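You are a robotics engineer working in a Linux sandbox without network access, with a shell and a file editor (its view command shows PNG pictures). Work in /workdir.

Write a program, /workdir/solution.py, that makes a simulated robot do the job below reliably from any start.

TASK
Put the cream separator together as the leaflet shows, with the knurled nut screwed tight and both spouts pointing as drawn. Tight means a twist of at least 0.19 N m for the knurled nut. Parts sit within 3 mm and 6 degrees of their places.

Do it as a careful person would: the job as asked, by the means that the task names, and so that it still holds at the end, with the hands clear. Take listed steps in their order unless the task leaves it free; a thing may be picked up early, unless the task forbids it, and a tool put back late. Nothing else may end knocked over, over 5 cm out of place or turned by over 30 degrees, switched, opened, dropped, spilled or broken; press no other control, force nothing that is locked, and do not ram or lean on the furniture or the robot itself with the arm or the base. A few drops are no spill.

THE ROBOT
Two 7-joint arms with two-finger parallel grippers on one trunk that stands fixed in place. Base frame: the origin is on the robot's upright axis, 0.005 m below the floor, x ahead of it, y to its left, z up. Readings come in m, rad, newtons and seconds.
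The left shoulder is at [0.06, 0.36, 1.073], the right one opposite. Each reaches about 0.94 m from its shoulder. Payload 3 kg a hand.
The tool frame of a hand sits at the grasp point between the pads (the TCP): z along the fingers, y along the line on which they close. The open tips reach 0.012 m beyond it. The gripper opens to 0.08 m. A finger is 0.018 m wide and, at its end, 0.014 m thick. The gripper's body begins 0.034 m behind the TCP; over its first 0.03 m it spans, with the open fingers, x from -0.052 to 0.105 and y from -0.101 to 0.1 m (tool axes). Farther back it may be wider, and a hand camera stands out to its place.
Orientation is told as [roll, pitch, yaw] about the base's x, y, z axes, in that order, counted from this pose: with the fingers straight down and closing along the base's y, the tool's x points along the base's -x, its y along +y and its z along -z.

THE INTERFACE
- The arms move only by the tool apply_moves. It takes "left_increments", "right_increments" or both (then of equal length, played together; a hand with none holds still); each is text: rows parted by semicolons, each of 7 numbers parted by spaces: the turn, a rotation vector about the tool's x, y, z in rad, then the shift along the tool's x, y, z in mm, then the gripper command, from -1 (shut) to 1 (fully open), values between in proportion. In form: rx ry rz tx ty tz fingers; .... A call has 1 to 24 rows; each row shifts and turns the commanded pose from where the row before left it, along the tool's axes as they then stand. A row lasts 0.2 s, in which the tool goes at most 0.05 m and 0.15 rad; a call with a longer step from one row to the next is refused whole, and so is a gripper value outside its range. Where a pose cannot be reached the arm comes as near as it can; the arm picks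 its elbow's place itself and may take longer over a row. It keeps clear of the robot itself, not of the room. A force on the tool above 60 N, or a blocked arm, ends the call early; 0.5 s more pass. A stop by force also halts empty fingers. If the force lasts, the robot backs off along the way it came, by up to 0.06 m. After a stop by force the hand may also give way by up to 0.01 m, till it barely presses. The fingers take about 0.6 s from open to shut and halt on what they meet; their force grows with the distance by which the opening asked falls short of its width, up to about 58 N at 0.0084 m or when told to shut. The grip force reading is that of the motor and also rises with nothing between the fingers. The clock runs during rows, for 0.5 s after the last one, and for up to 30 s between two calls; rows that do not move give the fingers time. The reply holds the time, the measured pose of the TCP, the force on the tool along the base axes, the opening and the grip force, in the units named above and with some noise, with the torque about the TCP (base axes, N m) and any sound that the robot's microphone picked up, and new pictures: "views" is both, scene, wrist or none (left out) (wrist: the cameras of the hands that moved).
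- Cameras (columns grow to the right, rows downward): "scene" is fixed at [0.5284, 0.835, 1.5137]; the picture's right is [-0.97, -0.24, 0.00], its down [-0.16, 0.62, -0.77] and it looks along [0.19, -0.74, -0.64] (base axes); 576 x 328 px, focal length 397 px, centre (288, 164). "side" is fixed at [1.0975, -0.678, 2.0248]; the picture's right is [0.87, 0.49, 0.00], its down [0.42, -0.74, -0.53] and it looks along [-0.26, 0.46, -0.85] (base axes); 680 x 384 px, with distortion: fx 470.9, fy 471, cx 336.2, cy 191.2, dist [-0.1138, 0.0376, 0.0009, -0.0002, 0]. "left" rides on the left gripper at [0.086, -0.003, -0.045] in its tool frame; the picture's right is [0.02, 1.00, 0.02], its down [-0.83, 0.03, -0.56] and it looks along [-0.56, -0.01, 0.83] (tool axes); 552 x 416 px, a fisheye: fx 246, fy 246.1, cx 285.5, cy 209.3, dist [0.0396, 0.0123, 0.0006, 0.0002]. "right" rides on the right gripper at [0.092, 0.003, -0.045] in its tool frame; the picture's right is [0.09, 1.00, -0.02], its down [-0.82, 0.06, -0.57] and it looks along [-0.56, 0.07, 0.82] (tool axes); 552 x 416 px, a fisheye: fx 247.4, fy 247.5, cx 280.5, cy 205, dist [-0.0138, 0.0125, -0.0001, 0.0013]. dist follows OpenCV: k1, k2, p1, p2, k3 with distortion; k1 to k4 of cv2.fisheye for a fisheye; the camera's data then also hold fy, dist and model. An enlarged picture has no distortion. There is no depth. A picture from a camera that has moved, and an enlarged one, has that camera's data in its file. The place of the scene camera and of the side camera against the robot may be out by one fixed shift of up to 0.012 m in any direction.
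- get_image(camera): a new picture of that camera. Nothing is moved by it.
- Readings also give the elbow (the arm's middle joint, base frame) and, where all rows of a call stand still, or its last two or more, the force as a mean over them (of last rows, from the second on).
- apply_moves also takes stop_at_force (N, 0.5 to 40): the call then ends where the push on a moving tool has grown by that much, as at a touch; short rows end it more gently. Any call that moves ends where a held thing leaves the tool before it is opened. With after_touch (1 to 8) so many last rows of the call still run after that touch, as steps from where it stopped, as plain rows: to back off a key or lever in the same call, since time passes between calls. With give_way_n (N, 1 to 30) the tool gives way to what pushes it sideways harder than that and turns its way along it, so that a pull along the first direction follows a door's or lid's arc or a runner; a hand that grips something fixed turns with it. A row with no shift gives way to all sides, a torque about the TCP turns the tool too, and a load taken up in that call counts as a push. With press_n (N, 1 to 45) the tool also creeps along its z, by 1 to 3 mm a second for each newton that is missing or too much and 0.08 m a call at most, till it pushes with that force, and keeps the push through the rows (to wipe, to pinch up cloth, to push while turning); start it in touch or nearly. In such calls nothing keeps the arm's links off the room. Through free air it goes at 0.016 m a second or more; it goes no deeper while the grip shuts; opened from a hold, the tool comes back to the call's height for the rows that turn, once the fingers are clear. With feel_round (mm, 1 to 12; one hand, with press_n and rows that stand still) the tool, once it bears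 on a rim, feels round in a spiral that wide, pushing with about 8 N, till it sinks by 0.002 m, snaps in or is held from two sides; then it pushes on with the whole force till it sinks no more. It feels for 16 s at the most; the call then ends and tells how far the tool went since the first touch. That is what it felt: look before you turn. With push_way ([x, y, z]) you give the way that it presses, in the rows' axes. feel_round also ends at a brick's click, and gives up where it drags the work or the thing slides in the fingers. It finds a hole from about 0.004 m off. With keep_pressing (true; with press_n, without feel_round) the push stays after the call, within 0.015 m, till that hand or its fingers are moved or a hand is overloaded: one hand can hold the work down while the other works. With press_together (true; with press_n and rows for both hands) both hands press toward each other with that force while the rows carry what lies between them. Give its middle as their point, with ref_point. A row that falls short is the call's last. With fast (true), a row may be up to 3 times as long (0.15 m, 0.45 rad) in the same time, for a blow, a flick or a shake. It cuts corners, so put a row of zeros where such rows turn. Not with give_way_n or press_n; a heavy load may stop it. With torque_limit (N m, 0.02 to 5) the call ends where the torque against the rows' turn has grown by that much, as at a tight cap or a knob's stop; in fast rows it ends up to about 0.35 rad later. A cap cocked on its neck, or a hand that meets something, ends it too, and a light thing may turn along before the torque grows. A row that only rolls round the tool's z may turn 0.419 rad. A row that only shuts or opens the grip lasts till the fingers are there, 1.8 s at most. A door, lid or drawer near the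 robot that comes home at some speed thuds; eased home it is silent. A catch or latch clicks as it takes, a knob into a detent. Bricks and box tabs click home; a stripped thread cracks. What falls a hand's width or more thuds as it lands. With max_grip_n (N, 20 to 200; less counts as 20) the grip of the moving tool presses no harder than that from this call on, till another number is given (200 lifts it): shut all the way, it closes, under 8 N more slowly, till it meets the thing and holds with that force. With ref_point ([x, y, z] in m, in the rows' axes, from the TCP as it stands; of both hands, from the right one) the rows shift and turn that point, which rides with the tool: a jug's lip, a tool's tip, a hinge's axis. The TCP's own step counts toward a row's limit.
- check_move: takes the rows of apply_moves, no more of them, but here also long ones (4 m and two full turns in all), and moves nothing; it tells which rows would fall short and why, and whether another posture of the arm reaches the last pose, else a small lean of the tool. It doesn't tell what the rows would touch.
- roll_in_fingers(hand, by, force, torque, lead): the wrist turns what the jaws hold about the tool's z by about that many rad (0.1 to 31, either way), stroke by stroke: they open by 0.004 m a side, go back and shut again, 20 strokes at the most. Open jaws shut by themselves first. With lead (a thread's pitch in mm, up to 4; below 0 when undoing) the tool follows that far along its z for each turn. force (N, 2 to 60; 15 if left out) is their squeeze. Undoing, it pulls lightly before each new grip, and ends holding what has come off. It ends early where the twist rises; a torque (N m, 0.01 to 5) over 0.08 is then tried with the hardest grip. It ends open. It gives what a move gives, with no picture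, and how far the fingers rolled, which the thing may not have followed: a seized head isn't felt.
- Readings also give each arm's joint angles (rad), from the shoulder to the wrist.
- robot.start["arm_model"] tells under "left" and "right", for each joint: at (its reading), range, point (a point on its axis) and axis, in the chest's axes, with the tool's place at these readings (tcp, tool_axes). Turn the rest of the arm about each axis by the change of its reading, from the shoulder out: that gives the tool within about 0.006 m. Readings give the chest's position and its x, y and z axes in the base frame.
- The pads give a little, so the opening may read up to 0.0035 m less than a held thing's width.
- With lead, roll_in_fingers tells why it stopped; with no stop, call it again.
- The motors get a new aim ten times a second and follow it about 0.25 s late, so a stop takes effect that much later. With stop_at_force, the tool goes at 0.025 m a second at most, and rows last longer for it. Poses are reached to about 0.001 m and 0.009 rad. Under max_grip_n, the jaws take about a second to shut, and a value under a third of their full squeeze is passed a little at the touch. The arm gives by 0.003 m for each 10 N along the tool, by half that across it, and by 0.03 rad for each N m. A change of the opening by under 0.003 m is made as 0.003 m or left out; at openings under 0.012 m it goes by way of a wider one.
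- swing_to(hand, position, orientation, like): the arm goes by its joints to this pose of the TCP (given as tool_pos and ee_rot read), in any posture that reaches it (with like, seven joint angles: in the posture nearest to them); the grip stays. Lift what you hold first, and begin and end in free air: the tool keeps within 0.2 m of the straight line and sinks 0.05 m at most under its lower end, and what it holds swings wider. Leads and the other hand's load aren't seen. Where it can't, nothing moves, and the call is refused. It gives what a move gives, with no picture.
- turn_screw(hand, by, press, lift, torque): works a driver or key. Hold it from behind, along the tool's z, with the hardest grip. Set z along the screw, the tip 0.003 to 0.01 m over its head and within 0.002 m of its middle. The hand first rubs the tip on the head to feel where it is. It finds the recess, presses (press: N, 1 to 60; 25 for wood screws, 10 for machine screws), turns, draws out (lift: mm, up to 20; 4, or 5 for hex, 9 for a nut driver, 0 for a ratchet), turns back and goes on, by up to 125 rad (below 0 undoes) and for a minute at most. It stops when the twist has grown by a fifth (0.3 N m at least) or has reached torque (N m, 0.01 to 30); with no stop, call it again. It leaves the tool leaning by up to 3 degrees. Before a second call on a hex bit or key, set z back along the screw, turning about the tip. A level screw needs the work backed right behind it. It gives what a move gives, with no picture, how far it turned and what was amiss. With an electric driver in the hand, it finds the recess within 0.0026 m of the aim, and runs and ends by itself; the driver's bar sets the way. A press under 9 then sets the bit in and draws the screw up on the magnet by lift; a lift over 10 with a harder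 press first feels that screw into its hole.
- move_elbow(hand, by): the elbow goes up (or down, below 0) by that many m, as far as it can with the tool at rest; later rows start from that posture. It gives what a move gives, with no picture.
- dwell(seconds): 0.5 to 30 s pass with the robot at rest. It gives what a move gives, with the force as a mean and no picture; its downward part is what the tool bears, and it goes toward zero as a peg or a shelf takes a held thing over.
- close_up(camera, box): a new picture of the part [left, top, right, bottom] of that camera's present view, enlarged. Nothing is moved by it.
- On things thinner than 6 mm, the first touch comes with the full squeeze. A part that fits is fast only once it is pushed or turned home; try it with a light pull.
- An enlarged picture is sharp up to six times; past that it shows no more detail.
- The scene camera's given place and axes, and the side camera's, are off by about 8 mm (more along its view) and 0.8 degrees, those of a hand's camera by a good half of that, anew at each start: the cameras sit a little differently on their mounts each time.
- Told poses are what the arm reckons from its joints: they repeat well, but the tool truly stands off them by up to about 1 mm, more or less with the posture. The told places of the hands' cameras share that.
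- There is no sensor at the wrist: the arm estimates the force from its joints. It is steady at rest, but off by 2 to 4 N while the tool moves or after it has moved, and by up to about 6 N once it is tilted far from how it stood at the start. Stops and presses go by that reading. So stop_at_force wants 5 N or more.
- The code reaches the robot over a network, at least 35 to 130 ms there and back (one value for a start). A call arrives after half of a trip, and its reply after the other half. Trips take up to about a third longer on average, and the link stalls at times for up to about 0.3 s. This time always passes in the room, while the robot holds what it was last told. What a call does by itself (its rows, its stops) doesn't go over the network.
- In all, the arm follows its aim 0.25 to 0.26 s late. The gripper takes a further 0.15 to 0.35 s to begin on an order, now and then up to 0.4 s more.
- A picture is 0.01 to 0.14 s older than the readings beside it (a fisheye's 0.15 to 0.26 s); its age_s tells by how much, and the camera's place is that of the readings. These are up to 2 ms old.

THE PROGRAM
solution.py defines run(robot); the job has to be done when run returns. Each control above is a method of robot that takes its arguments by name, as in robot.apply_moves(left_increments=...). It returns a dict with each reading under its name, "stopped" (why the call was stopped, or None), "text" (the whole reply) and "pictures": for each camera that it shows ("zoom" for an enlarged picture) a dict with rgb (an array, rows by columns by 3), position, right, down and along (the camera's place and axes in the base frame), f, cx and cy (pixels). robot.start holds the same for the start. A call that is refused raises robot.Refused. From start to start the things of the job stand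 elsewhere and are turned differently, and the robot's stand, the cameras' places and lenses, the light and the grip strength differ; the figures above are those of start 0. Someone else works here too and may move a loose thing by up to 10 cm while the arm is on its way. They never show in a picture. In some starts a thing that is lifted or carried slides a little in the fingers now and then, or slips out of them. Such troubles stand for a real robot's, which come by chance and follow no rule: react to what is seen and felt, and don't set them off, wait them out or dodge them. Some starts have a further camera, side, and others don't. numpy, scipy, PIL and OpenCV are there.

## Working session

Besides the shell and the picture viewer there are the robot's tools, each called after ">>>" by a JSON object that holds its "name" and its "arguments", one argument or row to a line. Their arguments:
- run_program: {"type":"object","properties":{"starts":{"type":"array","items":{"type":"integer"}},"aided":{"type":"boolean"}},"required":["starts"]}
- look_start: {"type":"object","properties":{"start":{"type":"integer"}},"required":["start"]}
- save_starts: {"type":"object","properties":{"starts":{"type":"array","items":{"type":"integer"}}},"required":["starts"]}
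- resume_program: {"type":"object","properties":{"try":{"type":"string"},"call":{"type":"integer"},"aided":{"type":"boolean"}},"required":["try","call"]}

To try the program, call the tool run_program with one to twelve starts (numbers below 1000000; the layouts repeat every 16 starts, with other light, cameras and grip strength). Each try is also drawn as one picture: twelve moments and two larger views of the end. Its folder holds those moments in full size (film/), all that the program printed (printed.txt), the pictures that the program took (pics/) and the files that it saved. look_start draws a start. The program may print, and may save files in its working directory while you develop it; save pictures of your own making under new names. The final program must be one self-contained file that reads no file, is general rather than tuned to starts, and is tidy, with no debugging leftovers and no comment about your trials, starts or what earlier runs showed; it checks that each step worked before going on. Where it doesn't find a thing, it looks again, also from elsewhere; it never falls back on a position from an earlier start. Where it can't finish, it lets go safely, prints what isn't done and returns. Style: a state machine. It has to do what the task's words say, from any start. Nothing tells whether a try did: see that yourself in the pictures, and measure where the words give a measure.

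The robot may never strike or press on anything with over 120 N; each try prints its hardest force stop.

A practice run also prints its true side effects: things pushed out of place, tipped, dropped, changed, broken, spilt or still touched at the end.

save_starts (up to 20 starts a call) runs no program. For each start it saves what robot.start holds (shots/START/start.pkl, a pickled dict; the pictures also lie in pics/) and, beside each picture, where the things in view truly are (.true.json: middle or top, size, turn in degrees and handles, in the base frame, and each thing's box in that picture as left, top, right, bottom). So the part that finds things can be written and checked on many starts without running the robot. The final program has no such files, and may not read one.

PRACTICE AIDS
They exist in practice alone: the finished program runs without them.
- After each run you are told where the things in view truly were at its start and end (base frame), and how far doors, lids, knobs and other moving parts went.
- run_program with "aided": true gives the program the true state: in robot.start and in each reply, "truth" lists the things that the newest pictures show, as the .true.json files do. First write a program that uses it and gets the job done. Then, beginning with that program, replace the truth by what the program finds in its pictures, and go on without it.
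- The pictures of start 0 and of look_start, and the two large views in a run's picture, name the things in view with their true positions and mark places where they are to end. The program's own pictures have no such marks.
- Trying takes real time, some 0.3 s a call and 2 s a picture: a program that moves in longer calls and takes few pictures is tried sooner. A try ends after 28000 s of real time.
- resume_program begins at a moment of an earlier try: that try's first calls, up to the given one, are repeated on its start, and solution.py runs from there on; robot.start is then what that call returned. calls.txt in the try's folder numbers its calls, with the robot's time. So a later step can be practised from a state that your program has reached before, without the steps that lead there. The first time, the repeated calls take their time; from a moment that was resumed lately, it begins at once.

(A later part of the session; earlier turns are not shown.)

```bash
cd /workdir/dev; cat src/50_job.py | sed -n 1,620p
```

```text
# ---------------------------------------------------------------------------------------------
# The job
# ---------------------------------------------------------------------------------------------

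@dataclass(eq=False)
class Step:
    """One picture of the leaflet. Heights are those of the part's foot, in mm over the table."""
    shape: Shape
    onto: Shape                     # the part that centres it
    seat: float
    clear: float                    # above this height it passes over all that is built


STEPS = [
    Step(BOWL, BASE, 72, 88),
    Step(RING, BOWL, 80.4, 158),
    *(Step(DISC, BOWL, 82 + 4.35 * i, 146) for i in range(4)),
    Step(TOP_DISC, BOWL, 99.4, 146),
    Step(HOOD, BOWL, 84, 146),
    Step(NUT, BOWL, 134, 146),
    Step(MILK, BASE, 66, 146),
    Step(CREAM, MILK, 112, 146),
    Step(CHAMBER, CREAM, 142, 148),
    Step(FLOAT, CHAMBER, 155, 188),
    Step(TANK, CHAMBER, 182, 188),
    Step(PLUG, TANK, 186, 261),
]
SPINDLE_FLATS, RING_RELEASE, THREAD_START, TUBE_TOP = 84, 96.7, 139, 146
LEVELS = {DISC: 19, TOP_DISC: 19, RING: 19, NUT: 10, PLUG: 10}      # on the drying board
ALL_LEVELS = np.array([0, 10, 19])
SUPPORTS = {DISC: [(0, 0, 13, 37), *product((-19, 19), (-92, -55, -17, 20), (26,), (10,))],
            TOP_DISC: [(0, 0, 13, 37), (-225, 0, 13, 37)],
            RING: [(0, 0, 36, 19)]}                                 # columns: x, y, radius, top
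ALL_ROUND = np.radians(np.arange(0, 360, 7.5))
USUAL_TABLE = 0.74
SURVEY_SPOTS = [(0.6, 0.15), (0.86, 0.15), (0.86, 0.45), (0.6, 0.45)]       # mirrored on the right
BASE_VIEWS = [(0.34, 0, 0.3, 0), (0.21, 1.3, 0, 0), (0.3, 0.7, -0.3, 0), (0.2, 0.2, -0.15, 0.1),
              (0.18, 0, 0, 0), (0.2, -0.2, -0.15, -0.1), (0.3, -0.7, -0.3, 0), (0.21, -1.3, 0, 0)]
FULL_GRIP = 200
RING_SQUEEZE = 0.0016
PLUG_FIT, PLUG_PUSH = 23, 50        # the plug is a push fit over so many mm; the push in newtons
RING_LEAN = 0.5                     # keeps the hand off the bowl's tube when it lays the ring in
NUT_TORQUE, NUT_PITCH = 0.32, 1.5   # well over the 0.19 N m asked, as the torque reading is coarse
SEEN = 0.35                         # the least match that counts as having seen a thing
SURE = 0.7                          # a match that needs no second look
MOST_SETBACKS = 12                  # in one step


@dataclass(eq=False)
class Grip:
    hand: Hand
    hold: Hold
    tool: np.ndarray                # the tool's pose when the jaws shut
    held: np.ndarray                # the part's pose in the tool frame
    opening: float                  # the jaws' opening on the way in
    shut: bool = False              # they have been shut on the part and not opened since


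class Assembly:
    """The state machine. Each state is a method that returns the next state."""

    def __init__(self, robot):
        self.robot = robot
        self.hands = [Hand(robot, "right"), Hand(robot, "left")]
        self.hand = self.hands[0]
        self.size, self.table = MM, USUAL_TABLE
        self.heading = 0.0          # of the base
        self.rails = None           # heading of the drying board and of the rails under the ring
        self.table_top = None       # the area between the parts, which is known to be table
        self.drawn = {}             # headings on the leaflet, counted from the base's
        self.first_seen = {}        # the first pictures of the table, by hand and spot
        self.todo = list(STEPS)
        self.built, self.loose, self.fixtures = [], [], []
        self.part = self.grip = self.goal = None
        self.setbacks, self.failed_grips = 0, []
        self.tight = False          # the nut has been felt to be tight

    def run(self):
        state = self.find_base
        while state:
            state = self.advance(state)

    def advance(self, state):
        try:
            return state()
        except (Setback, self.robot.Refused) as trouble:
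            print(f"{state.__name__}: {trouble}")
            self.setbacks += 1
            if state == self.finish:
                return None
            return self.recover if self.setbacks <= MOST_SETBACKS else self.finish

    # ----- Helpers -----

    @property
    def step(self):
        return self.todo[0]

    @property
    def holding(self):
        """Whether a part is in the fingers. The ring is too soft to be felt: it is taken to be."""
        grip = self.grip
        return bool(grip and grip.shut and (grip.hand.squeezing or self.part.shape is RING))

    def obstacles(self, *without, floor=0.0):
        rows = [[0.7, 0.0, 2.0, self.table + floor]]
        inside = any(body.shape in (FLOAT, PLUG) and apart(body.pose, self.built[0].pose) < 0.01
                     for body in without)
        for body in self.loose if inside else self.built + self.loose:
            if body not in without:
                rows += columns(body)
        return np.array(rows + self.fixtures)

    def neighbours(self, body):
        return [other for other in self.built + self.loose
                if other is not self.part and apart(other.pose, body.pose) < 0.2]

    def use(self, hand):
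        """Makes this the working hand and gets the other one out of its way."""
        for other in self.hands:
            if other is not hand and apart(other.aim, other.rest) > 0.02:
                self.hand = other
                self.travel(other.rest)
        self.hand = hand

    def nearest_hand(self, place):
        return min(self.hands, key=lambda hand: np.linalg.norm(hand.shoulder - place)
                   - 0.05 * (hand is self.hand))

    def travel(self, goal):
        """Takes the hand to the goal; by way of its rest, if the shoulder has to be unwound."""
        hand = self.hand
        if hand.wound_up and not self.holding:
            hand.move(*self.way_over(hand.rest))
            if hand.pose[2, 3] > self.table + 0.35:
                hand.unwind()
        if not hand.move(*self.way_over(goal)):
            raise Setback(f"the {hand.side} arm didn't get there ({hand.reply['stopped'] or 'out of reach'})")

    def way_over(self, goal):
        """Poses up to the goal that clear all in between. A part is carried no higher than need be."""
        hand = self.hand
        way, points, floor = hand.way_to(goal), hand.hull(hand.opening), 90 * self.size
        if self.holding and self.grip.hand is hand:
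            points = np.vstack([points, apply(self.grip.held, self.part.hull)])
            way[:-1] = [shift(z=min(0.0, hand.aim[2, 3] - tool[2, 3])) @ tool for tool in way[:-1]]
            floor = (60 if self.part.shape is RING else 15) * self.size
        obstacles, heights = self.obstacles(floor=floor), []
        for tool in way:
            beside, above = gaps(np.vstack([apply(tool, points), hand.forearm(tool)]), obstacles)
            heights.append(tool[2, 3] + max(0.0, 0.02 - above[beside < 0.02].min()))
        index = np.arange(len(way))
        heights = (heights - 0.04 * np.maximum(abs(index[:, None] - index) - 1, 0)).max(1)
        return [hand.drawn_in(shift(z=z - tool[2, 3]) @ tool) for tool, z in zip(way, heights)] + [goal]

    def view_of(self, target, distance, radius, yaw=0.0, pitch=0.0, aside=0.0):
        """Goes to look at a target, from as near to the asked side as the arm reaches."""
        hand = self.hand
        hand.jaw, obstacles = WIDE_OPEN, self.obstacles()
        for more, share in product((0, 0.07, 0.15, 0.25), (1, 0.7, 0.4, 0)):
            for back in np.arange(0, 0.85 - 0.5 * share, 0.05):
                tool = hand.viewpoint(target, distance + more, hand.bearing(target) + yaw * share,
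                                      pitch - back, aside)
                if hand.strain(tool) < 0.6 and hand.room(tool, WIDE_OPEN, obstacles) > 0.015:
                    self.travel(tool)
                    return hand.look(target, radius)
        raise OutOfSight(f"the {hand.side} hand can't get a view of the place")

    def tool_at(self, height):
        """The tool's pose with the held part on the separator's axis, its foot at that height."""
        return self.goal @ shift(z=height * self.size) @ inverse(self.grip.held)

    def foot_height(self):
        return ((self.hand.pose @ self.grip.held)[2, 3] - self.goal[2, 3]) / self.size

    # ----- Getting to know the scene -----

    def find_base(self):
        self.use(self.hands[0])
        for y in (-0.05, -0.25, 0.12):
            spot = np.array([0.72, y + 0.01 * self.setbacks, self.table])
            view = self.view_of(spot, 0.52, 0.27, -0.4, 0.2)
            found = [body for size in np.arange(0.88, 1.13, 0.04) * MM
                     for body in candidates(view, [Body(BASE, standing(spot), size)], 0.3, 1)]
            best = best_of(found, 0.45)
            if best:
                self.built, self.size = [best], best.size
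                return self.measure_base
        raise Setback("the separator's base wasn't found")

    def measure_base(self):
        """A hand views the base from several sides, and its own fingers, which calibrates it."""
        self.use(next(hand for hand in self.hands if hand.base is None))
        hand, base = self.hand, self.built[0]
        first = hand is self.hands[0]
        sightings = []
        for distance, yaw, pitch, aside in BASE_VIEWS:
            view = self.view_of(apply(base.drawing, UP * 55), distance, 0.025 + 0.25 * distance,
                                yaw + 0.05 * self.setbacks, pitch, aside)
            sizes = base.size * (1 + steps(0.08 if sightings else 0.12, 0.02))
            seen = search(view, [Body(BASE, base.pose, size) for size in sizes], 0.025)
            seen = refine([view], seen, UPRIGHT)
            if seen.match > SEEN:
                base = seen if first and not sightings else base
                sightings.append((view, seen))
        views = [view for view, _ in sightings]
        if len(views) < len(BASE_VIEWS) - 2:
            raise Setback("the base wasn't seen well enough")
        hand.mount, base, _ = calibrate(sightings, hand.told_mount, base)
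        mount, base, error = calibrate(sightings + self.see_fingers(), hand.told_mount, base)
        hand.mount = mount if error < 2 else hand.told_mount
        if error >= 2:
            raise Setback("the views of the base don't agree")
        hand.base = base
        if not first:
            return self.survey
        for view in views:
            view.eye = view.tool @ hand.mount
        bolts = best_heading(views, Body(BOLTS, base.pose, base.size), np.pi / 2)
        bolts = refine(views, bolts, (0.0005, 0.0005, 0.0005, 0, 0, 0.1))
        self.built, self.size = [base], base.size
        self.heading, self.table = heading_of(bolts.pose), base.pose[2, 3]
        return self.read_leaflet

    def see_fingers(self):
        hand, sightings = self.hand, []
        for side in (-1, 1):
            view = hand.look(apply(hand.pose, (0, side * 0.05, -0.008)), 0.03)
            view.gripper = []
            seen = search(view, [Body(FINGERS, view.tool, MM)], 0.004, axes=view.eye[:3, :3])
            sightings.append((view, refine([view], seen, UPRIGHT)))
        return [(view, seen) for view, seen in sightings if seen.match > SEEN]

    def read_leaflet(self):
        """Finds the leaflet's view from above and reads the spouts' directions off it."""
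        behind = standing(place_of(self.built[0].pose), self.heading)
        for y, yaw, pitch in ((-0.08, -0.3, 0), (0.0, 0.3, 0.2), (-0.2, -0.7, 0.2), (0.15, 0, -0.2)):
            sheet = behind @ shift(0.28, y, 0.04) @ turn(y=-np.pi / 3)
            view = self.view_of(place_of(sheet), 0.42, 0.16, yaw + 0.1 * self.setbacks, pitch)
            plan = best_of([body for size in np.arange(0.24, 0.35, 0.015) * MM
                            for body in candidates(view, [Body(PLAN, sheet, size)], 0.2, 1)], 0.25)
            if plan is None:
                continue
            view = self.view_of(plan.middle, 0.3, 0.05, yaw, pitch)
            sizes = plan.size * (1 + steps(0.08, 0.02))
            plan = search(view, [Body(PLAN, plan.pose, size) for size in sizes], 0.012)
            plan = refine([view], plan, (0.01, 0.01, 0.01, 0.02, 0.05, 0.15), (), (5, 4, 2.5, 2))
            drawn = {shape: drawn_direction(view, plan, shape.colour) for shape in (MILK, CREAM)}
            if plan.match > SEEN and None not in drawn.values():
                self.drawn = {**drawn, PLUG: np.pi / 2}
                face = apply(plan.pose, grid(np.arange(0, 0.3, 0.05), np.arange(-0.04, 0.42, 0.04)))
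                self.fixtures += [[x + 0.025, y, 0.04, z] for x, y, z in face]
                return self.measure_base
        raise Setback("the spouts' directions couldn't be read off the leaflet")

    def overview(self, hand, x, y):
        """A picture of the table round a spot, always from the same place."""
        self.use(hand)
        spot = np.array([x, y, self.table + 0.03])
        return self.view_of(spot, 0.48, 0.21, -hand.bearing(spot), 1.04 - 1.15 * x)

    def survey(self):
        """Looks the table over and notes where each loose part stands."""
        wanted, found = [step.shape for step in self.todo], []
        for hand in sorted(self.hands, key=lambda hand: hand is not self.hand):
            for x, y in np.multiply(SURVEY_SPOTS, (1, hand.outward)) - (0, 0.02):
                view = self.overview(hand, x, y)
                self.first_seen.setdefault((hand, x, y), view)
                for shape in dict.fromkeys(wanted):
                    guess = Body(shape, shift(x, y, self.table + LEVELS.get(shape, 0) * self.size), self.size)
                    found += candidates(view, upright(guess), 0.22, 8 if shape in LEVELS else 2, self.built)
        self.loose = []
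        for body in sorted(found, key=lambda body: -body.match):
            if body.shape in wanted and body.match > SEEN and stands_free(body, self.loose):
                with suppress(OutOfSight):
                    seen = body if body.match > SURE else self.confirm([body])
                    if seen:
                        wanted.remove(seen.shape)
                        self.loose.append(seen)
        return self.map_board if self.rails is None else self.choose

    def map_board(self):
        """Tells from the parts on the drying board where it is, with its pegs and rails."""
        discs = [place_of(body.pose) for body in self.loose if body.shape is DISC]
        if len(discs) < 2:
            raise Setback("the drying board wasn't found")
        self.rails = np.median([np.arctan2(b[1] - a[1], b[0] - a[0])
                                for a, b in product(discs, discs) if b[1] > a[1]])
        self.table_top = Delaunay([body.middle[:2] for body in self.built + self.loose])
        for body in self.loose:
            for x, y, radius, top in SUPPORTS.get(body.shape, ()):
                place = apply(standing(body.middle, self.rails), np.array([x, y, 0]) * self.size)
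                self.fixtures.append([*place[:2], radius * self.size, self.table + top * self.size])
< truncated lines 294-344 >
...ks - 2), 0.25)
        guesses = [guess for level in ALL_LEVELS * self.size
                   for guess in upright(body.at(shift(z=level) @ body.pose))]
        found = candidates(view, guesses, 0.2, 12, self.built + self.loose)
        return [[find] for find in sorted(found, key=lambda find: -find.match)[:2] if find.match > 0.55]

    def seen_on_seat(self):
        self.goal = standing(place_of(self.hand.base.pose), heading_of(self.part.pose))
        seated = self.part.at(self.goal @ shift(z=self.step.seat * self.size))
        seen = self.inspect(seated)
        return seen and seen.match > 0.45

    # ----- Taking a part -----

    def grips(self, hand, part, hold, yaws):
        """Ways to take a part by a hold, each with a cost. The yaws turn about the part's axis."""
        shape = part.shape
        opening = min(WIDE_OPEN, hold.width * part.size + (0.012 if shape is RING else 0.016))
        fingers = shift(z=TIP) @ FINGERS_DOWN

        def grip(taken, carried):
            return Grip(hand, hold, part.pose @ taken, inverse(carried), opening)

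        for yaw in (0, np.pi) if shape is PLUG and not hold.angle else yaws:
            centre = standing(UP * hold.z * part.size, yaw) @ turn(y=-hold.angle)
            if not hold.radius:
                for lean in steps(shape.lean, 0.075):
                    height = TIP * np.cos(lean) + 0.008 * abs(np.sin(lean)) - 0.006 * np.sin(hold.angle)
                    tool = centre @ shift(z=height) @ turn(y=lean) @ FINGERS_DOWN
                    yield 3 * abs(lean), grip(tool, tool)
                continue
            for side in (-1, 1):
                wall = centre @ shift(y=side * hold.radius * part.size)
                if shape is RING:
                    over_rails = abs(np.cos(heading_of(part.pose) + yaw - self.rails)) > 0.05
                    yield 1.5 * over_rails, grip(wall @ fingers, wall @ turn(x=-side * RING_LEAN) @ fingers)
                elif not shape.period or abs(wrapped(yaw + side * np.pi / 2)) > 0.55:
                    for lean in np.arange(0, 0.31, 0.05):
                        yield 12 * lean, grip(wall @ turn(x=-side * lean) @ fingers, wall @ fingers)

    def plan_seating(self, grip):
        """What it costs to put the gripped part on, and the heading at which that is best done."""
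        hand, step = grip.hand, self.step
        drawn = self.heading + self.drawn.get(step.shape, 0.0)
        options = []
        for off in np.radians(np.arange(-180, 180, 15)):
            axis = standing(place_of(hand.base.pose), drawn + off)
            tools = [axis @ shift(z=height * self.size) @ inverse(grip.held)
                     for height in (step.seat - 3, step.clear + 30)]
            cost = max(hand.strain(tool) for tool in tools)
            cost += 0.1 * abs(hand.twist(tools[0]) - hand.twist(grip.tool))
            if step.shape.period and abs(wrapped(off, step.shape.period)) > 0.01:
                cost += 3 + abs(wrapped(off, step.shape.period))
            options.append((cost, drawn + off))
        return min(options)

    def plan_grip(self, part, obstacles):
        """The best grip that has room, or None. One that can't reach the seat comes last."""
        obstacles = obstacles[gaps(part.middle[None], obstacles)[0][0] < 0.35]
        tilt = tilt_of(part.pose)
        yaws = ALL_ROUND + self.rails - heading_of(part.pose)
        if tilt > 0.2:                                      # the jaws are to close along a level line
            yaws = np.arctan2(part.pose[2, 1], part.pose[2, 0]) + ALL_ROUND[abs(np.sin(ALL_ROUND)) < 0.2 / tilt]
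        options = [(cost + max(hand.strain(grip.tool), hand.strain(shift(z=0.12) @ grip.tool))
                    + 0.2 * (hand is not self.hand) + 3 * (hold.angle > 0), grip)
                   for hand, hold in product(self.hands, part.shape.holds) if abs(hold.angle - tilt) < 1.2
                   for cost, grip in self.grips(hand, part, hold, yaws) if grip.tool[2, 2] < -0.7]
        best, least = None, np.inf
        for cost, grip in sorted(options, key=lambda option: option[0]):
            if cost >= least:
                break
            room = grip.hand.room(grip.tool, grip.opening, obstacles)
            if room < 0.003 - 0.001 * min(self.setbacks, 6):
                continue
            cost += 0.02 / min(room, 0.012) - 0.02 / 0.012
            cost += 2 * sum(np.linalg.norm(turn_of(inverse(tool) @ grip.tool)) < 0.5
                            for tool in self.failed_grips)
            if cost < least and grip.hold is self.step.shape.hold:
                cost += min(self.plan_seating(grip)[0], 8)
            if cost < least:
                best, least = grip, cost
        return best

    def choose(self):
        """Picks the next part and its grip, or a part that has to be moved aside first."""
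        if not self.todo:
            return self.finish
        parts = [body for body in self.loose if body.shape is self.step.shape]
        if not parts:
            return self.look_for
        parts.sort(key=lambda body: apart(body.pose, self.built[0].pose))
        for part in chain(self.hemmed_in(), parts, self.in_the_way(parts[0])):
            self.part, self.grip = part, self.plan_grip(part, self.obstacles(part))
            if self.grip:
                return self.approach
        raise Setback(f"the {self.step.shape.name} can't be reached")

    def others_near(self, body):
        return [other for other in self.loose
                if other.shape is not self.step.shape and apart(other.pose, body.pose) < 0.2]

    def in_the_way(self, part):
        """Neighbours without which there would be room to take the part."""
        return (body for body in self.others_near(part) if self.plan_grip(part, self.obstacles(part, body)))

    def hemmed_in(self):
        """Loose parts that the next wide part on the separator would leave no room to take."""
        shape, base = self.step.shape, self.built[0]
        seat = standing(apply(base.drawing, UP * self.step.seat), self.heading + self.drawn.get(shape, 0.0))
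        obstacles = np.vstack([self.obstacles(*self.loose), columns(Body(shape, seat, self.size))])
        return (body for body in self.others_near(base)
                if shape.radius > BOWL.radius and not self.plan_grip(body, obstacles + (0, 0, 0.003, 0)))

    def approach(self):
        """Goes over the part and measures its place from two heights."""
        part, grip, hand = self.part, self.grip, self.grip.hand
        self.use(hand)
        hand.jaw = grip.opening
        levels = hand.base.pose[2, 3] + ALL_LEVELS * self.size
        others = self.neighbours(part)
        seen, views = part, []
        for go, height, span in ((self.travel, 0.08, 0.02), (hand.move, 0.02, 0.006)):
            go(shift(z=part.top + TIP + height - grip.tool[2, 3]) @ grip.tool)
            views.append(hand.look(seen.middle, 0.8 * part.extent + span + 0.005))
            seen = search(views[-1], spun(seen, steps(0.1 * bool(part.shape.period), 0.05)), span, others)
            seen = refine(views[-1:], seen, UPRIGHT, others)
            if seen.match < SEEN:
                raise Setback(f"the {part.shape.name} is no longer where it was")
        seen = refine(views, seen, UPRIGHT, others)
        level = levels[abs(levels - seen.pose[2, 3]).argmin()]
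        if abs(level - seen.pose[2, 3]) < 0.003 and tilt_of(seen.pose) < 0.01:
            seen = refine(views, on_level(views[-1], seen, level), ON_ITS_LEVEL, others, (2.5, 2))
        grip.tool = seen.pose @ inverse(part.pose) @ grip.tool
        strayed = np.linalg.norm(seen.middle - part.middle) > 0.006
        part.pose = seen.pose
        return self.choose if strayed else self.take

    def take(self):
        part, grip, hand = self.part, self.grip, self.hand
        self.failed_grips.append(grip.tool)
        hand.settle(shift(z=part.top + TIP + 0.004 - grip.tool[2, 3]) @ grip.tool, within=0.6 * MM)
        if not (hand.feel_to(grip.tool, 8, 0.005) or hand.feel_to(grip.tool, 8, 0.002)):
            short = hand.pose[2, 3] - grip.tool[2, 3]       # the tips stop on what a low part lies on
            if short > 0.0015 + max(0, -grip.hold.z * part.size) + 0.002 * (tilt_of(part.pose) > 0.01):
                raise Setback(f"the hand met something on its way to the {part.shape.name}")
            grip.held = grip.held @ inverse(part.pose) @ shift(z=-short) @ part.pose
        self.shut(grip)
        self.loose.remove(part)
        if part.shape is PLUG and apart(part.pose, hand.base.pose) < 0.005:
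            return self.turn_plug
        if not hand.rise(0.03):
            raise Setback(f"the {part.shape.name} didn't come up with the hand")
        return self.carry

    def shut(self, grip):
        hand, shape = grip.hand, self.part.shape
        if shape is RING:
            hand.set_jaw(RING_SQUEEZE, max_grip_n=FULL_GRIP)
        else:
            hand.set_jaw(0, max_grip_n=FULL_GRIP if grip.hold.radius or shape is PLUG else 40)
            if not (hand.squeezing and -0.005 < hand.opening - grip.hold.width * self.size < 0.003):
                raise Setback(f"the {shape.name} isn't between the fingers")
        grip.shut = True

    def release(self, opening):
        self.grip.shut = False
        self.hand.set_jaw(opening, max_grip_n=FULL_GRIP)

    def see_in_hand(self):
        """Measures how the part sits in the fingers. Gives the picture that shows it."""
        part, grip, hand = self.part, self.grip, self.hand
        part.pose = hand.pose @ grip.held
        view = hand.look() if grip.hold.radius else hand.look(part.middle, part.extent + 0.012)
        seen = hunt(view, part, HELD_BY_WALL if grip.hold.radius else HELD_ACROSS, view.tool)
        if seen.match < 0.3 or not self.holding:
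            raise Setback(f"the {part.shape.name} isn't seen in the hand")
        part.pose, grip.held = seen.pose, inverse(view.tool) @ seen.pose
        return view

    def hand_over(self):
        """Holds a part that had fallen over out to the other hand, which takes it by its top."""
        part, giver, given = self.part, self.hand, self.grip
        taker = next(hand for hand in self.hands if hand is not giver)
        lean = tilt_of(FINGERS_DOWN @ given.held) / 2
        tool = turn(x=-giver.outward * lean) @ tool_pose((0, 0, 0), -giver.outward * np.pi / 2)
        meeting = np.array([0.56, 0.0, max(body.top for body in self.built) + 0.16])
        self.travel(shift(*meeting - part.at(tool @ given.held).middle) @ tool)
        self.see_in_hand()
        fingers = KDTree(apply(giver.pose, giver.hull(given.opening, 0.004)))

        def trouble(option):
            cost, grip = option
            gap = fingers.query(apply(grip.tool, taker.hull(grip.opening)))[0].min()
            return cost + taker.strain(grip.tool) + 0.3 * abs(taker.twist(grip.tool)) + 0.02 / min(gap, 0.02)

        grip = min(self.grips(taker, part, part.shape.hold, ALL_ROUND[::2]), key=trouble)[1]
        self.hand, taker.jaw = taker, grip.opening
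        self.travel(shift(*0.05 * part.pose[:3, 2]) @ grip.tool)
        before = taker.aim
        try:
            seen = hunt(taker.look(part.middle, part.extent + 0.015), part, NEAR_ITS_SEAT, shift(*part.middle))
            grip.tool = (seen if seen.match > 0.4 else part).pose @ inverse(grip.held)
            taker.feel_to(grip.tool, 12)
            self.shut(grip)
        except Setback:
            taker.set_jaw(grip.opening)
            taker.move(before)
            self.use(giver)
            raise
        self.grip = grip
        giver.set_jaw(given.opening)
        giver.move(giver.aim @ shift(z=-0.06), pace=0.02)
        self.use(taker)
        return self.carry

    # ----- Putting it on -----

    def carry(self):
        if self.grip.hold.angle:
            return self.hand_over
        cost, heading = self.plan_seating(self.grip)
        if self.part.shape is not self.step.shape or cost == np.inf:
            return self.set_down
        self.goal = standing(place_of(self.hand.base.pose), heading)
        above = [self.tool_at(self.step.clear + extra) for extra in (25, 50, 75)]
        reached = [tool for tool in above[1:] if self.hand.strain(tool) < 0.5]
        self.travel(reached[-1] if reached and self.part.shape is TANK else above[0])
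        return self.lay_ring if self.part.shape is RING else self.line_up

    def line_up(self):
        """Measures how the part sits in the fingers, and where the part is that it goes onto."""
        hand, by_wall = self.hand, self.grip.hold.radius > 0
        view = self.see_in_hand()
        onto = next(body for body in self.built if body.shape is self.step.onto)
        others = [self.part] + [body for body in self.built if body is not onto]
        if not by_wall:
            view = hand.look(onto.middle, min(0.8 * onto.extent + 0.012, 0.075))
        seen = refine([view], search(view, [onto], 0.002, others), ON_ITS_LEVEL, others)
        if seen.match > (0.5 if by_wall else 0.3) and apart(seen.pose, self.goal) < 0.004:
            self.goal[:2, 3] = seen.pose[:2, 3]
        return self.set_down if hand.strain(self.tool_at(self.step.seat)) == np.inf else self.lower

    def lowest_foot(self):
        """How far down the held part goes before the gripper's body meets the bowl's tube."""
        points = apply(inverse(self.grip.held), self.hand.hull(self.hand.opening))
        over_tube = points[np.hypot(points[:, 0], points[:, 1]) < 0.017, 2]
        return TUBE_TOP + (0.003 - over_tube.min(initial=0.06)) / self.size

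    def lower(self):
        """Feels the part down onto its seat."""
        shape, hand, step = self.part.shape, self.hand, self.step
        end = {DISC: max(self.lowest_foot(), step.seat + 7), NUT: THREAD_START}.get(shape, step.seat)
        hand.settle(self.tool_at(step.clear + 3), place_of(self.grip.held))
        for force in (6, 12, 12):
            depth = self.foot_height() - end + 2.5 * (shape is not DISC)
            hand.feel_to(shift(z=-depth * self.size) @ hand.aim, force)
            if not self.holding:
                break
            if shape is PLUG and self.foot_height() < end + PLUG_FIT:
                return self.press_home
            if self.foot_height() < end + (6 if shape is FLOAT and force > 6 else 2.5):
                return self.let_go
            if shape is BOWL:
                return self.find_flats
            if force > 6 and shape is not FLOAT:
                hand.feel_round()
        raise Setback(f"the {shape.name} didn't go down onto its seat")

    def find_flats(self):
        """The spindle is a hexagon: turns the bowl bit by bit till it slides on."""
        hand = self.hand
        way = -1 if hand.twist(hand.aim) > hand.twist_range.mean() else 1
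        for _ in range(7):
            hand.feel_to(self.tool_at(self.step.seat), 14, 0.002)
            if self.foot_height() < SPINDLE_FLATS - 3:
                return self.let_go
            if not self.holding:
```

```bash
cd /workdir/dev; sed -n 292,346p src/50_job.py; echo ......; sed -n 620,820p src/50_job.py
```

```text
                place = apply(standing(body.middle, self.rails), np.array([x, y, 0]) * self.size)
                self.fixtures.append([*place[:2], radius * self.size, self.table + top * self.size])
        return self.choose

    def confirm(self, guesses):
        """Looks at a doubtful find from two sides. Gives it as it lies, or None if it isn't there."""
        body = guesses[0]
        self.use(self.nearest_hand(body.middle))
        views = [self.view_of(body.middle, 0.2 + body.extent, body.extent + 0.03, yaw + 0.1 * self.setbacks)
                 for yaw in (0.6, -1.0)]
        others = self.neighbours(body)
        seen = locate(views, guesses, others)
        if tilt_of(seen.pose) < 0.1:
            stands = refine(views, seen.at(standing(place_of(seen.pose), heading_of(seen.pose))), UPRIGHT, others)
            seen = stands if stands.match > seen.match - 0.05 else seen
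        rests = -0.006 < seen.bottom - self.table < 0.1 and stands_free(seen, others)
        return seen if rests and seen.match > 0.45 and has_its_colour(views[0], seen) else None

    def look_for(self):
        """Looks for the part that is due: round its last place first, then all over the table."""
        shape, last = self.step.shape, self.built[0]
        if self.part and self.part.shape is shape:
            last = self.part
            self.loose = [body for body in self.loose if body is not last]
            if apart(last.pose, self.built[0].pose) < 0.1 and self.seen_on_seat():
                return self.check
        for guesses in self.leads(Body(shape, shift(*last.middle[:2], self.table), self.size)):
            with suppress(OutOfSight):
                seen = self.confirm(guesses)
                if seen:
                    self.part = seen
                    self.loose.append(seen)
                    return self.choose
        raise Setback(f"the {shape.name} wasn't found")

    def leads(self, lost):
        """Guesses at a lost part, place by place: standing nearby, fallen over, standing anywhere."""
        yield from self.standing_round(lost)
        spots = sorted(self.first_seen, key=lambda spot: apart(shift(*spot[1:]), lost.pose))
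        tried = []
        for hand, x, y in spots:
            places = new_things(self.overview(hand, x, y), self.first_seen[hand, x, y],
                                lost.centred((x, y, self.table + 0.02)), self.built + self.loose)
            for place in sorted(places, key=lambda place: np.linalg.norm(place - lost.middle)):
                if all(np.linalg.norm(place - other) > 0.015 for other in tried):
                    tried.append(place)
                    yield tumbled(lost.centred(place))
        for _, x, y in spots:
            yield from self.standing_round(lost.at(shift(x, y, self.table)))

    def standing_round(self, body):
        self.use(self.nearest_hand(body.middle))
        view = self.view_of(body.middle, 0.42, 0.19, 0.5 * np.sin(2 * self.setbacks - 2), 0.25)
        guesses = [guess for level in ALL_LEVELS * self.size
                   for guess in upright(body.at(shift(z=level) @ body.pose))]
......
            if not self.holding:
                break
            hand.move(self.tool_at(self.step.clear))
            self.goal = self.goal @ turn(z=way * np.pi / 18)
            hand.settle(self.tool_at(self.step.clear), place_of(self.grip.held))
        raise Setback("the bowl bottom didn't go onto the spindle")

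    def turn_plug(self):
        """Turns the plug where it sits: pulled at, it would lift the tank with it."""
        plug = self.hand.aim @ self.grip.held
        by = wrapped(self.heading + self.drawn[PLUG] - heading_of(plug), PLUG.period)
        self.hand.move(nudged(self.hand.aim, np.r_[np.zeros(5), by], place_of(plug)))
        return self.press_home

    def press_home(self):
        """Pushes the plug in, then centres the stack by it, as each joint under it has some play."""
        hand = self.hand
        hand.push_down(PLUG_PUSH, (self.foot_height() - self.step.seat + 7) * self.size)
        self.goal[:2, 3] = hand.base.pose[:2, 3]
        hand.coax(place_of(self.grip.held), place_of(self.goal))
        return self.let_go

    def lay_ring(self):
        """The hand can't follow the ring into the bowl, so it lets go just over the bowl's rim."""
        hand, end = self.hand, self.tool_at(RING_RELEASE)
        outward = unit(end[:3, 2] * (-1, -1, 0))
        hand.settle(shift(*0.002 * outward) @ self.tool_at(self.step.clear), (0, 0, TIP), MM, outward)
        if not (hand.feel_to(end) or hand.feel_to(end, pace=0.002)):
            raise Setback("the hand met something on its way down with the rubber ring")
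        hand.settle(end, (0, 0, TIP), side=outward)
        self.release(RING.hold.width * self.size + 0.002)
        hand.move(hand.aim @ shift(z=-0.065), pace=0.02)
        return self.check

    def let_go(self):
        hold = self.grip.hold
        self.release(hold.width * self.size + (0.004 if hold.radius else 0.012))
        self.hand.rise(0.05)
        return self.screw if self.part.shape is NUT else self.check

    def screw(self):
        """Takes the nut from straight above and turns it till the twist tells that it is tight."""
        height = (THREAD_START + NUT.hold.z) * self.size + TIP
        places = {hand: place_of(hand.base.pose) + UP * height for hand in self.hands}
        places[self.hand] = place_of(self.goal) + UP * height
        tools = {hand: tool_pose(place, hand.bearing(place) + hand.twist_range.mean())
                 for hand, place in places.items()}
        self.use(min(self.hands, key=lambda hand: hand.strain(tools[hand]) + (hand is not self.hand)))
        hand, tool = self.hand, tools[self.hand]
        hand.jaw = NUT.hold.width * self.size + 0.012
        self.travel(shift(z=0.035) @ tool)
        hand.feel_to(tool, pace=0.005)
        hand.settle(tool)
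        for _ in range(3):
            hand.read(self.robot.roll_in_fingers(hand=hand.side, by=18, force=25,
                                                 torque=NUT_TORQUE, lead=NUT_PITCH))
            self.tight = "torque asked" in (hand.reply["stopped"] or "")
            if self.tight:
                break
        hand.aim = hand.pose
        hand.rise(0.04)
        if not self.tight:
            raise Setback("the knurled nut didn't come tight")
        return self.check

    # ----- Checking and putting right -----

    def inspect(self, seated):
        """Looks at a part that should be on its seat, if need be from several sides.

        Gives the part as it really sits, or None where it isn't seen there.
        """
        frame, views, seen = shift(*seated.middle), [], None
        first = np.clip(self.hand.twist(self.hand.aim), -1.5, 1.5)
        for yaw in (first, first - np.copysign(1.4, first), first - np.copysign(0.7, first)):
            views.append(self.view_of(seated.middle, 0.16 + 1.2 * seated.extent,
                                      seated.extent + 0.012, yaw))
            guess = best_heading(views, seated, 0.3) if seated.shape.period > np.pi else seated
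            fits = [hunt(views[-1], guess, NEAR_ITS_SEAT, frame, self.built)]
            if len(views) > 1:
                fits = [refine(views, body, NEAR_ITS_SEAT, self.built, (6, 4, 2.5, 2), frame)
                        for body in fits + [guess, seen or guess]]
            seen = best_of([body for body in fits if body.middle[2] > seated.middle[2] - 0.006
                            and has_its_colour(views[-1], body)], 0.25)
            seen = seen and on_level(views[-1], seen, max(seen.pose[2, 3], seated.pose[2, 3]))
            if seen and self.sits_right(seen, seated, 0.0018):
                break
        return seen

    def sits_right(self, seen, seated, within=0.0026):
        shape = seen.shape
        twist = heading_of(seen.pose) - self.heading - self.drawn.get(shape, 0.0)
        return (seen.match > SEEN and np.linalg.norm(seen.middle - seated.middle) < within
                and tilt_of(seen.pose) < 0.06 + 0.005 * self.setbacks
                and (not shape.period or abs(wrapped(twist, shape.period)) < 0.075))

    def check(self):
        part = self.part
        part.pose = self.goal @ shift(z=self.step.seat * self.size)
        seen = self.inspect(part)
        if seen and self.sits_right(seen, part) and (self.tight or part.shape is not NUT):
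            self.built.append(part)
            self.todo.pop(0)
            self.part, self.setbacks, self.failed_grips = None, 0, []
            return self.choose
        if seen is None:
            raise Setback(f"the {part.shape.name} isn't seen on its seat")
        part.pose = seen.pose
        self.setbacks += 1
        if self.setbacks > MOST_SETBACKS:
            return self.finish
        if part.shape is RING:
            return self.tuck_ring
        if part.shape is NUT and part.pose[2, 3] < self.goal[2, 3] + (THREAD_START + 2) * self.size:
            return self.screw
        part.pose = standing(place_of(seen.pose), heading_of(seen.pose))
        self.loose.append(part)
        return self.choose

    def tuck_ring(self):
        """With the side of the shut fingers, pushes in the ring where it lies on the bowl's rim."""
        rim = apply(self.part.drawing, circle(RING.radius, 0)[:, :3]) - place_of(self.goal)
        spot = rim[(np.hypot(rim[:, 0], rim[:, 1]) + rim[:, 2]).argmax()]
        frame = standing(place_of(self.goal), np.arctan2(spot[1], spot[0]))
        tools = [[frame @ turn(z=off) @ shift(radius + 0.009, 0, 90 * self.size + 0.001 + TIP) @ FINGERS_DOWN
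                  for radius in (np.hypot(*spot[:2]) + 0.005, 28.5 * self.size)] for off in (0, 0.4, -0.4)]
        hand, (start, end) = min(product(self.hands, tools), key=lambda way: way[0].strain(way[1][0]) > 0.8)
        self.use(hand)
        hand.jaw = 0.0
        self.travel(shift(z=0.08) @ start)
        hand.feel_to(start, pace=0.005)
        hand.settle(start)
        hand.feel_to(end, pace=0.001)
        hand.move(start, shift(z=0.08) @ start, pace=0.015)
        return self.check

    def set_down(self):
        """Stands the held part on a free spot of the table, in reach of both arms if there is one."""
        part, grip, hand = self.part, self.grip, self.hand
        finished = [*self.built[0].pose[:2, 3], 0.13, self.table + 0.27]
        obstacles = np.vstack([self.obstacles()[1:], finished])
        spots = grid(np.arange(0.5, 0.9, 0.02), steps(0.5, 0.02), (self.table,))
        spots = spots[self.table_top.find_simplex(spots[:, :2]) >= 0]
        room = gaps(spots, obstacles)[0].min(1) - part.radius
        distance = np.max([np.linalg.norm(spots - hand.shoulder, axis=1) for hand in self.hands], 0)
        ranking = np.argsort(distance - 3 * np.minimum(room, 0.06))
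        points = np.vstack([hand.hull(grip.opening), apply(grip.held, part.hull)])
        now = heading_of(hand.pose @ grip.held)
        for spot, off in product(spots[ranking[room[ranking] > 0.015]], sorted(steps(3, 0.5), key=abs)):
            tool = standing(spot, now + off) @ inverse(grip.held)
            if hand.strain(tool) < 0.5 and clearance(apply(tool, points), obstacles) > 0.01:
                self.travel(shift(z=0.025) @ tool)
                hand.feel_to(shift(z=-0.003) @ tool)
                self.release(grip.opening)
                hand.rise(0.05)
                part.pose = standing(spot, now + off)
                self.loose.append(part)
                self.setbacks += 1
                return self.choose if self.setbacks <= MOST_SETBACKS else self.finish
        raise Setback(f"there is no free spot for the {part.shape.name}")

    def recover(self):
        """After a setback: gets the hand clear and decides where to take the job up again."""
        hand = self.hand
        if self.grip and self.grip.shut and not self.holding:
            self.part.pose, self.grip.shut = self.grip.hand.pose @ self.grip.held, False
        if self.grip and not self.holding:
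            hand.set_jaw(max(hand.jaw, self.grip.opening))
        hand.rise(np.clip(self.table + 0.33 - hand.pose[2, 3], 0.0, 0.08))
        if self.holding:
            return self.carry if self.setbacks % 3 or self.grip.hold.angle else self.set_down
        if self.hands[0].base is None:
            return self.find_base
        if not self.drawn:
            return self.read_leaflet
        if self.hands[1].base is None:
            return self.measure_base
        due = self.part and self.part.shape is self.step.shape
        return self.look_for if due and self.setbacks % 3 else self.survey

    def finish(self):
        for step in self.todo:
            print(f"Not done: the {step.shape.name} isn't in its place.")
        if self.holding and not self.grip.hold.angle:
            with suppress(Setback):
                self.set_down()
        if self.holding:
            self.hand.feel_to(shift(z=self.table - self.hand.aim[2, 3]) @ self.hand.aim)
            self.release(self.grip.opening)
        self.use(self.hand)
        self.travel(self.hand.rest)


def run(robot):
    Assembly(robot).run()
```

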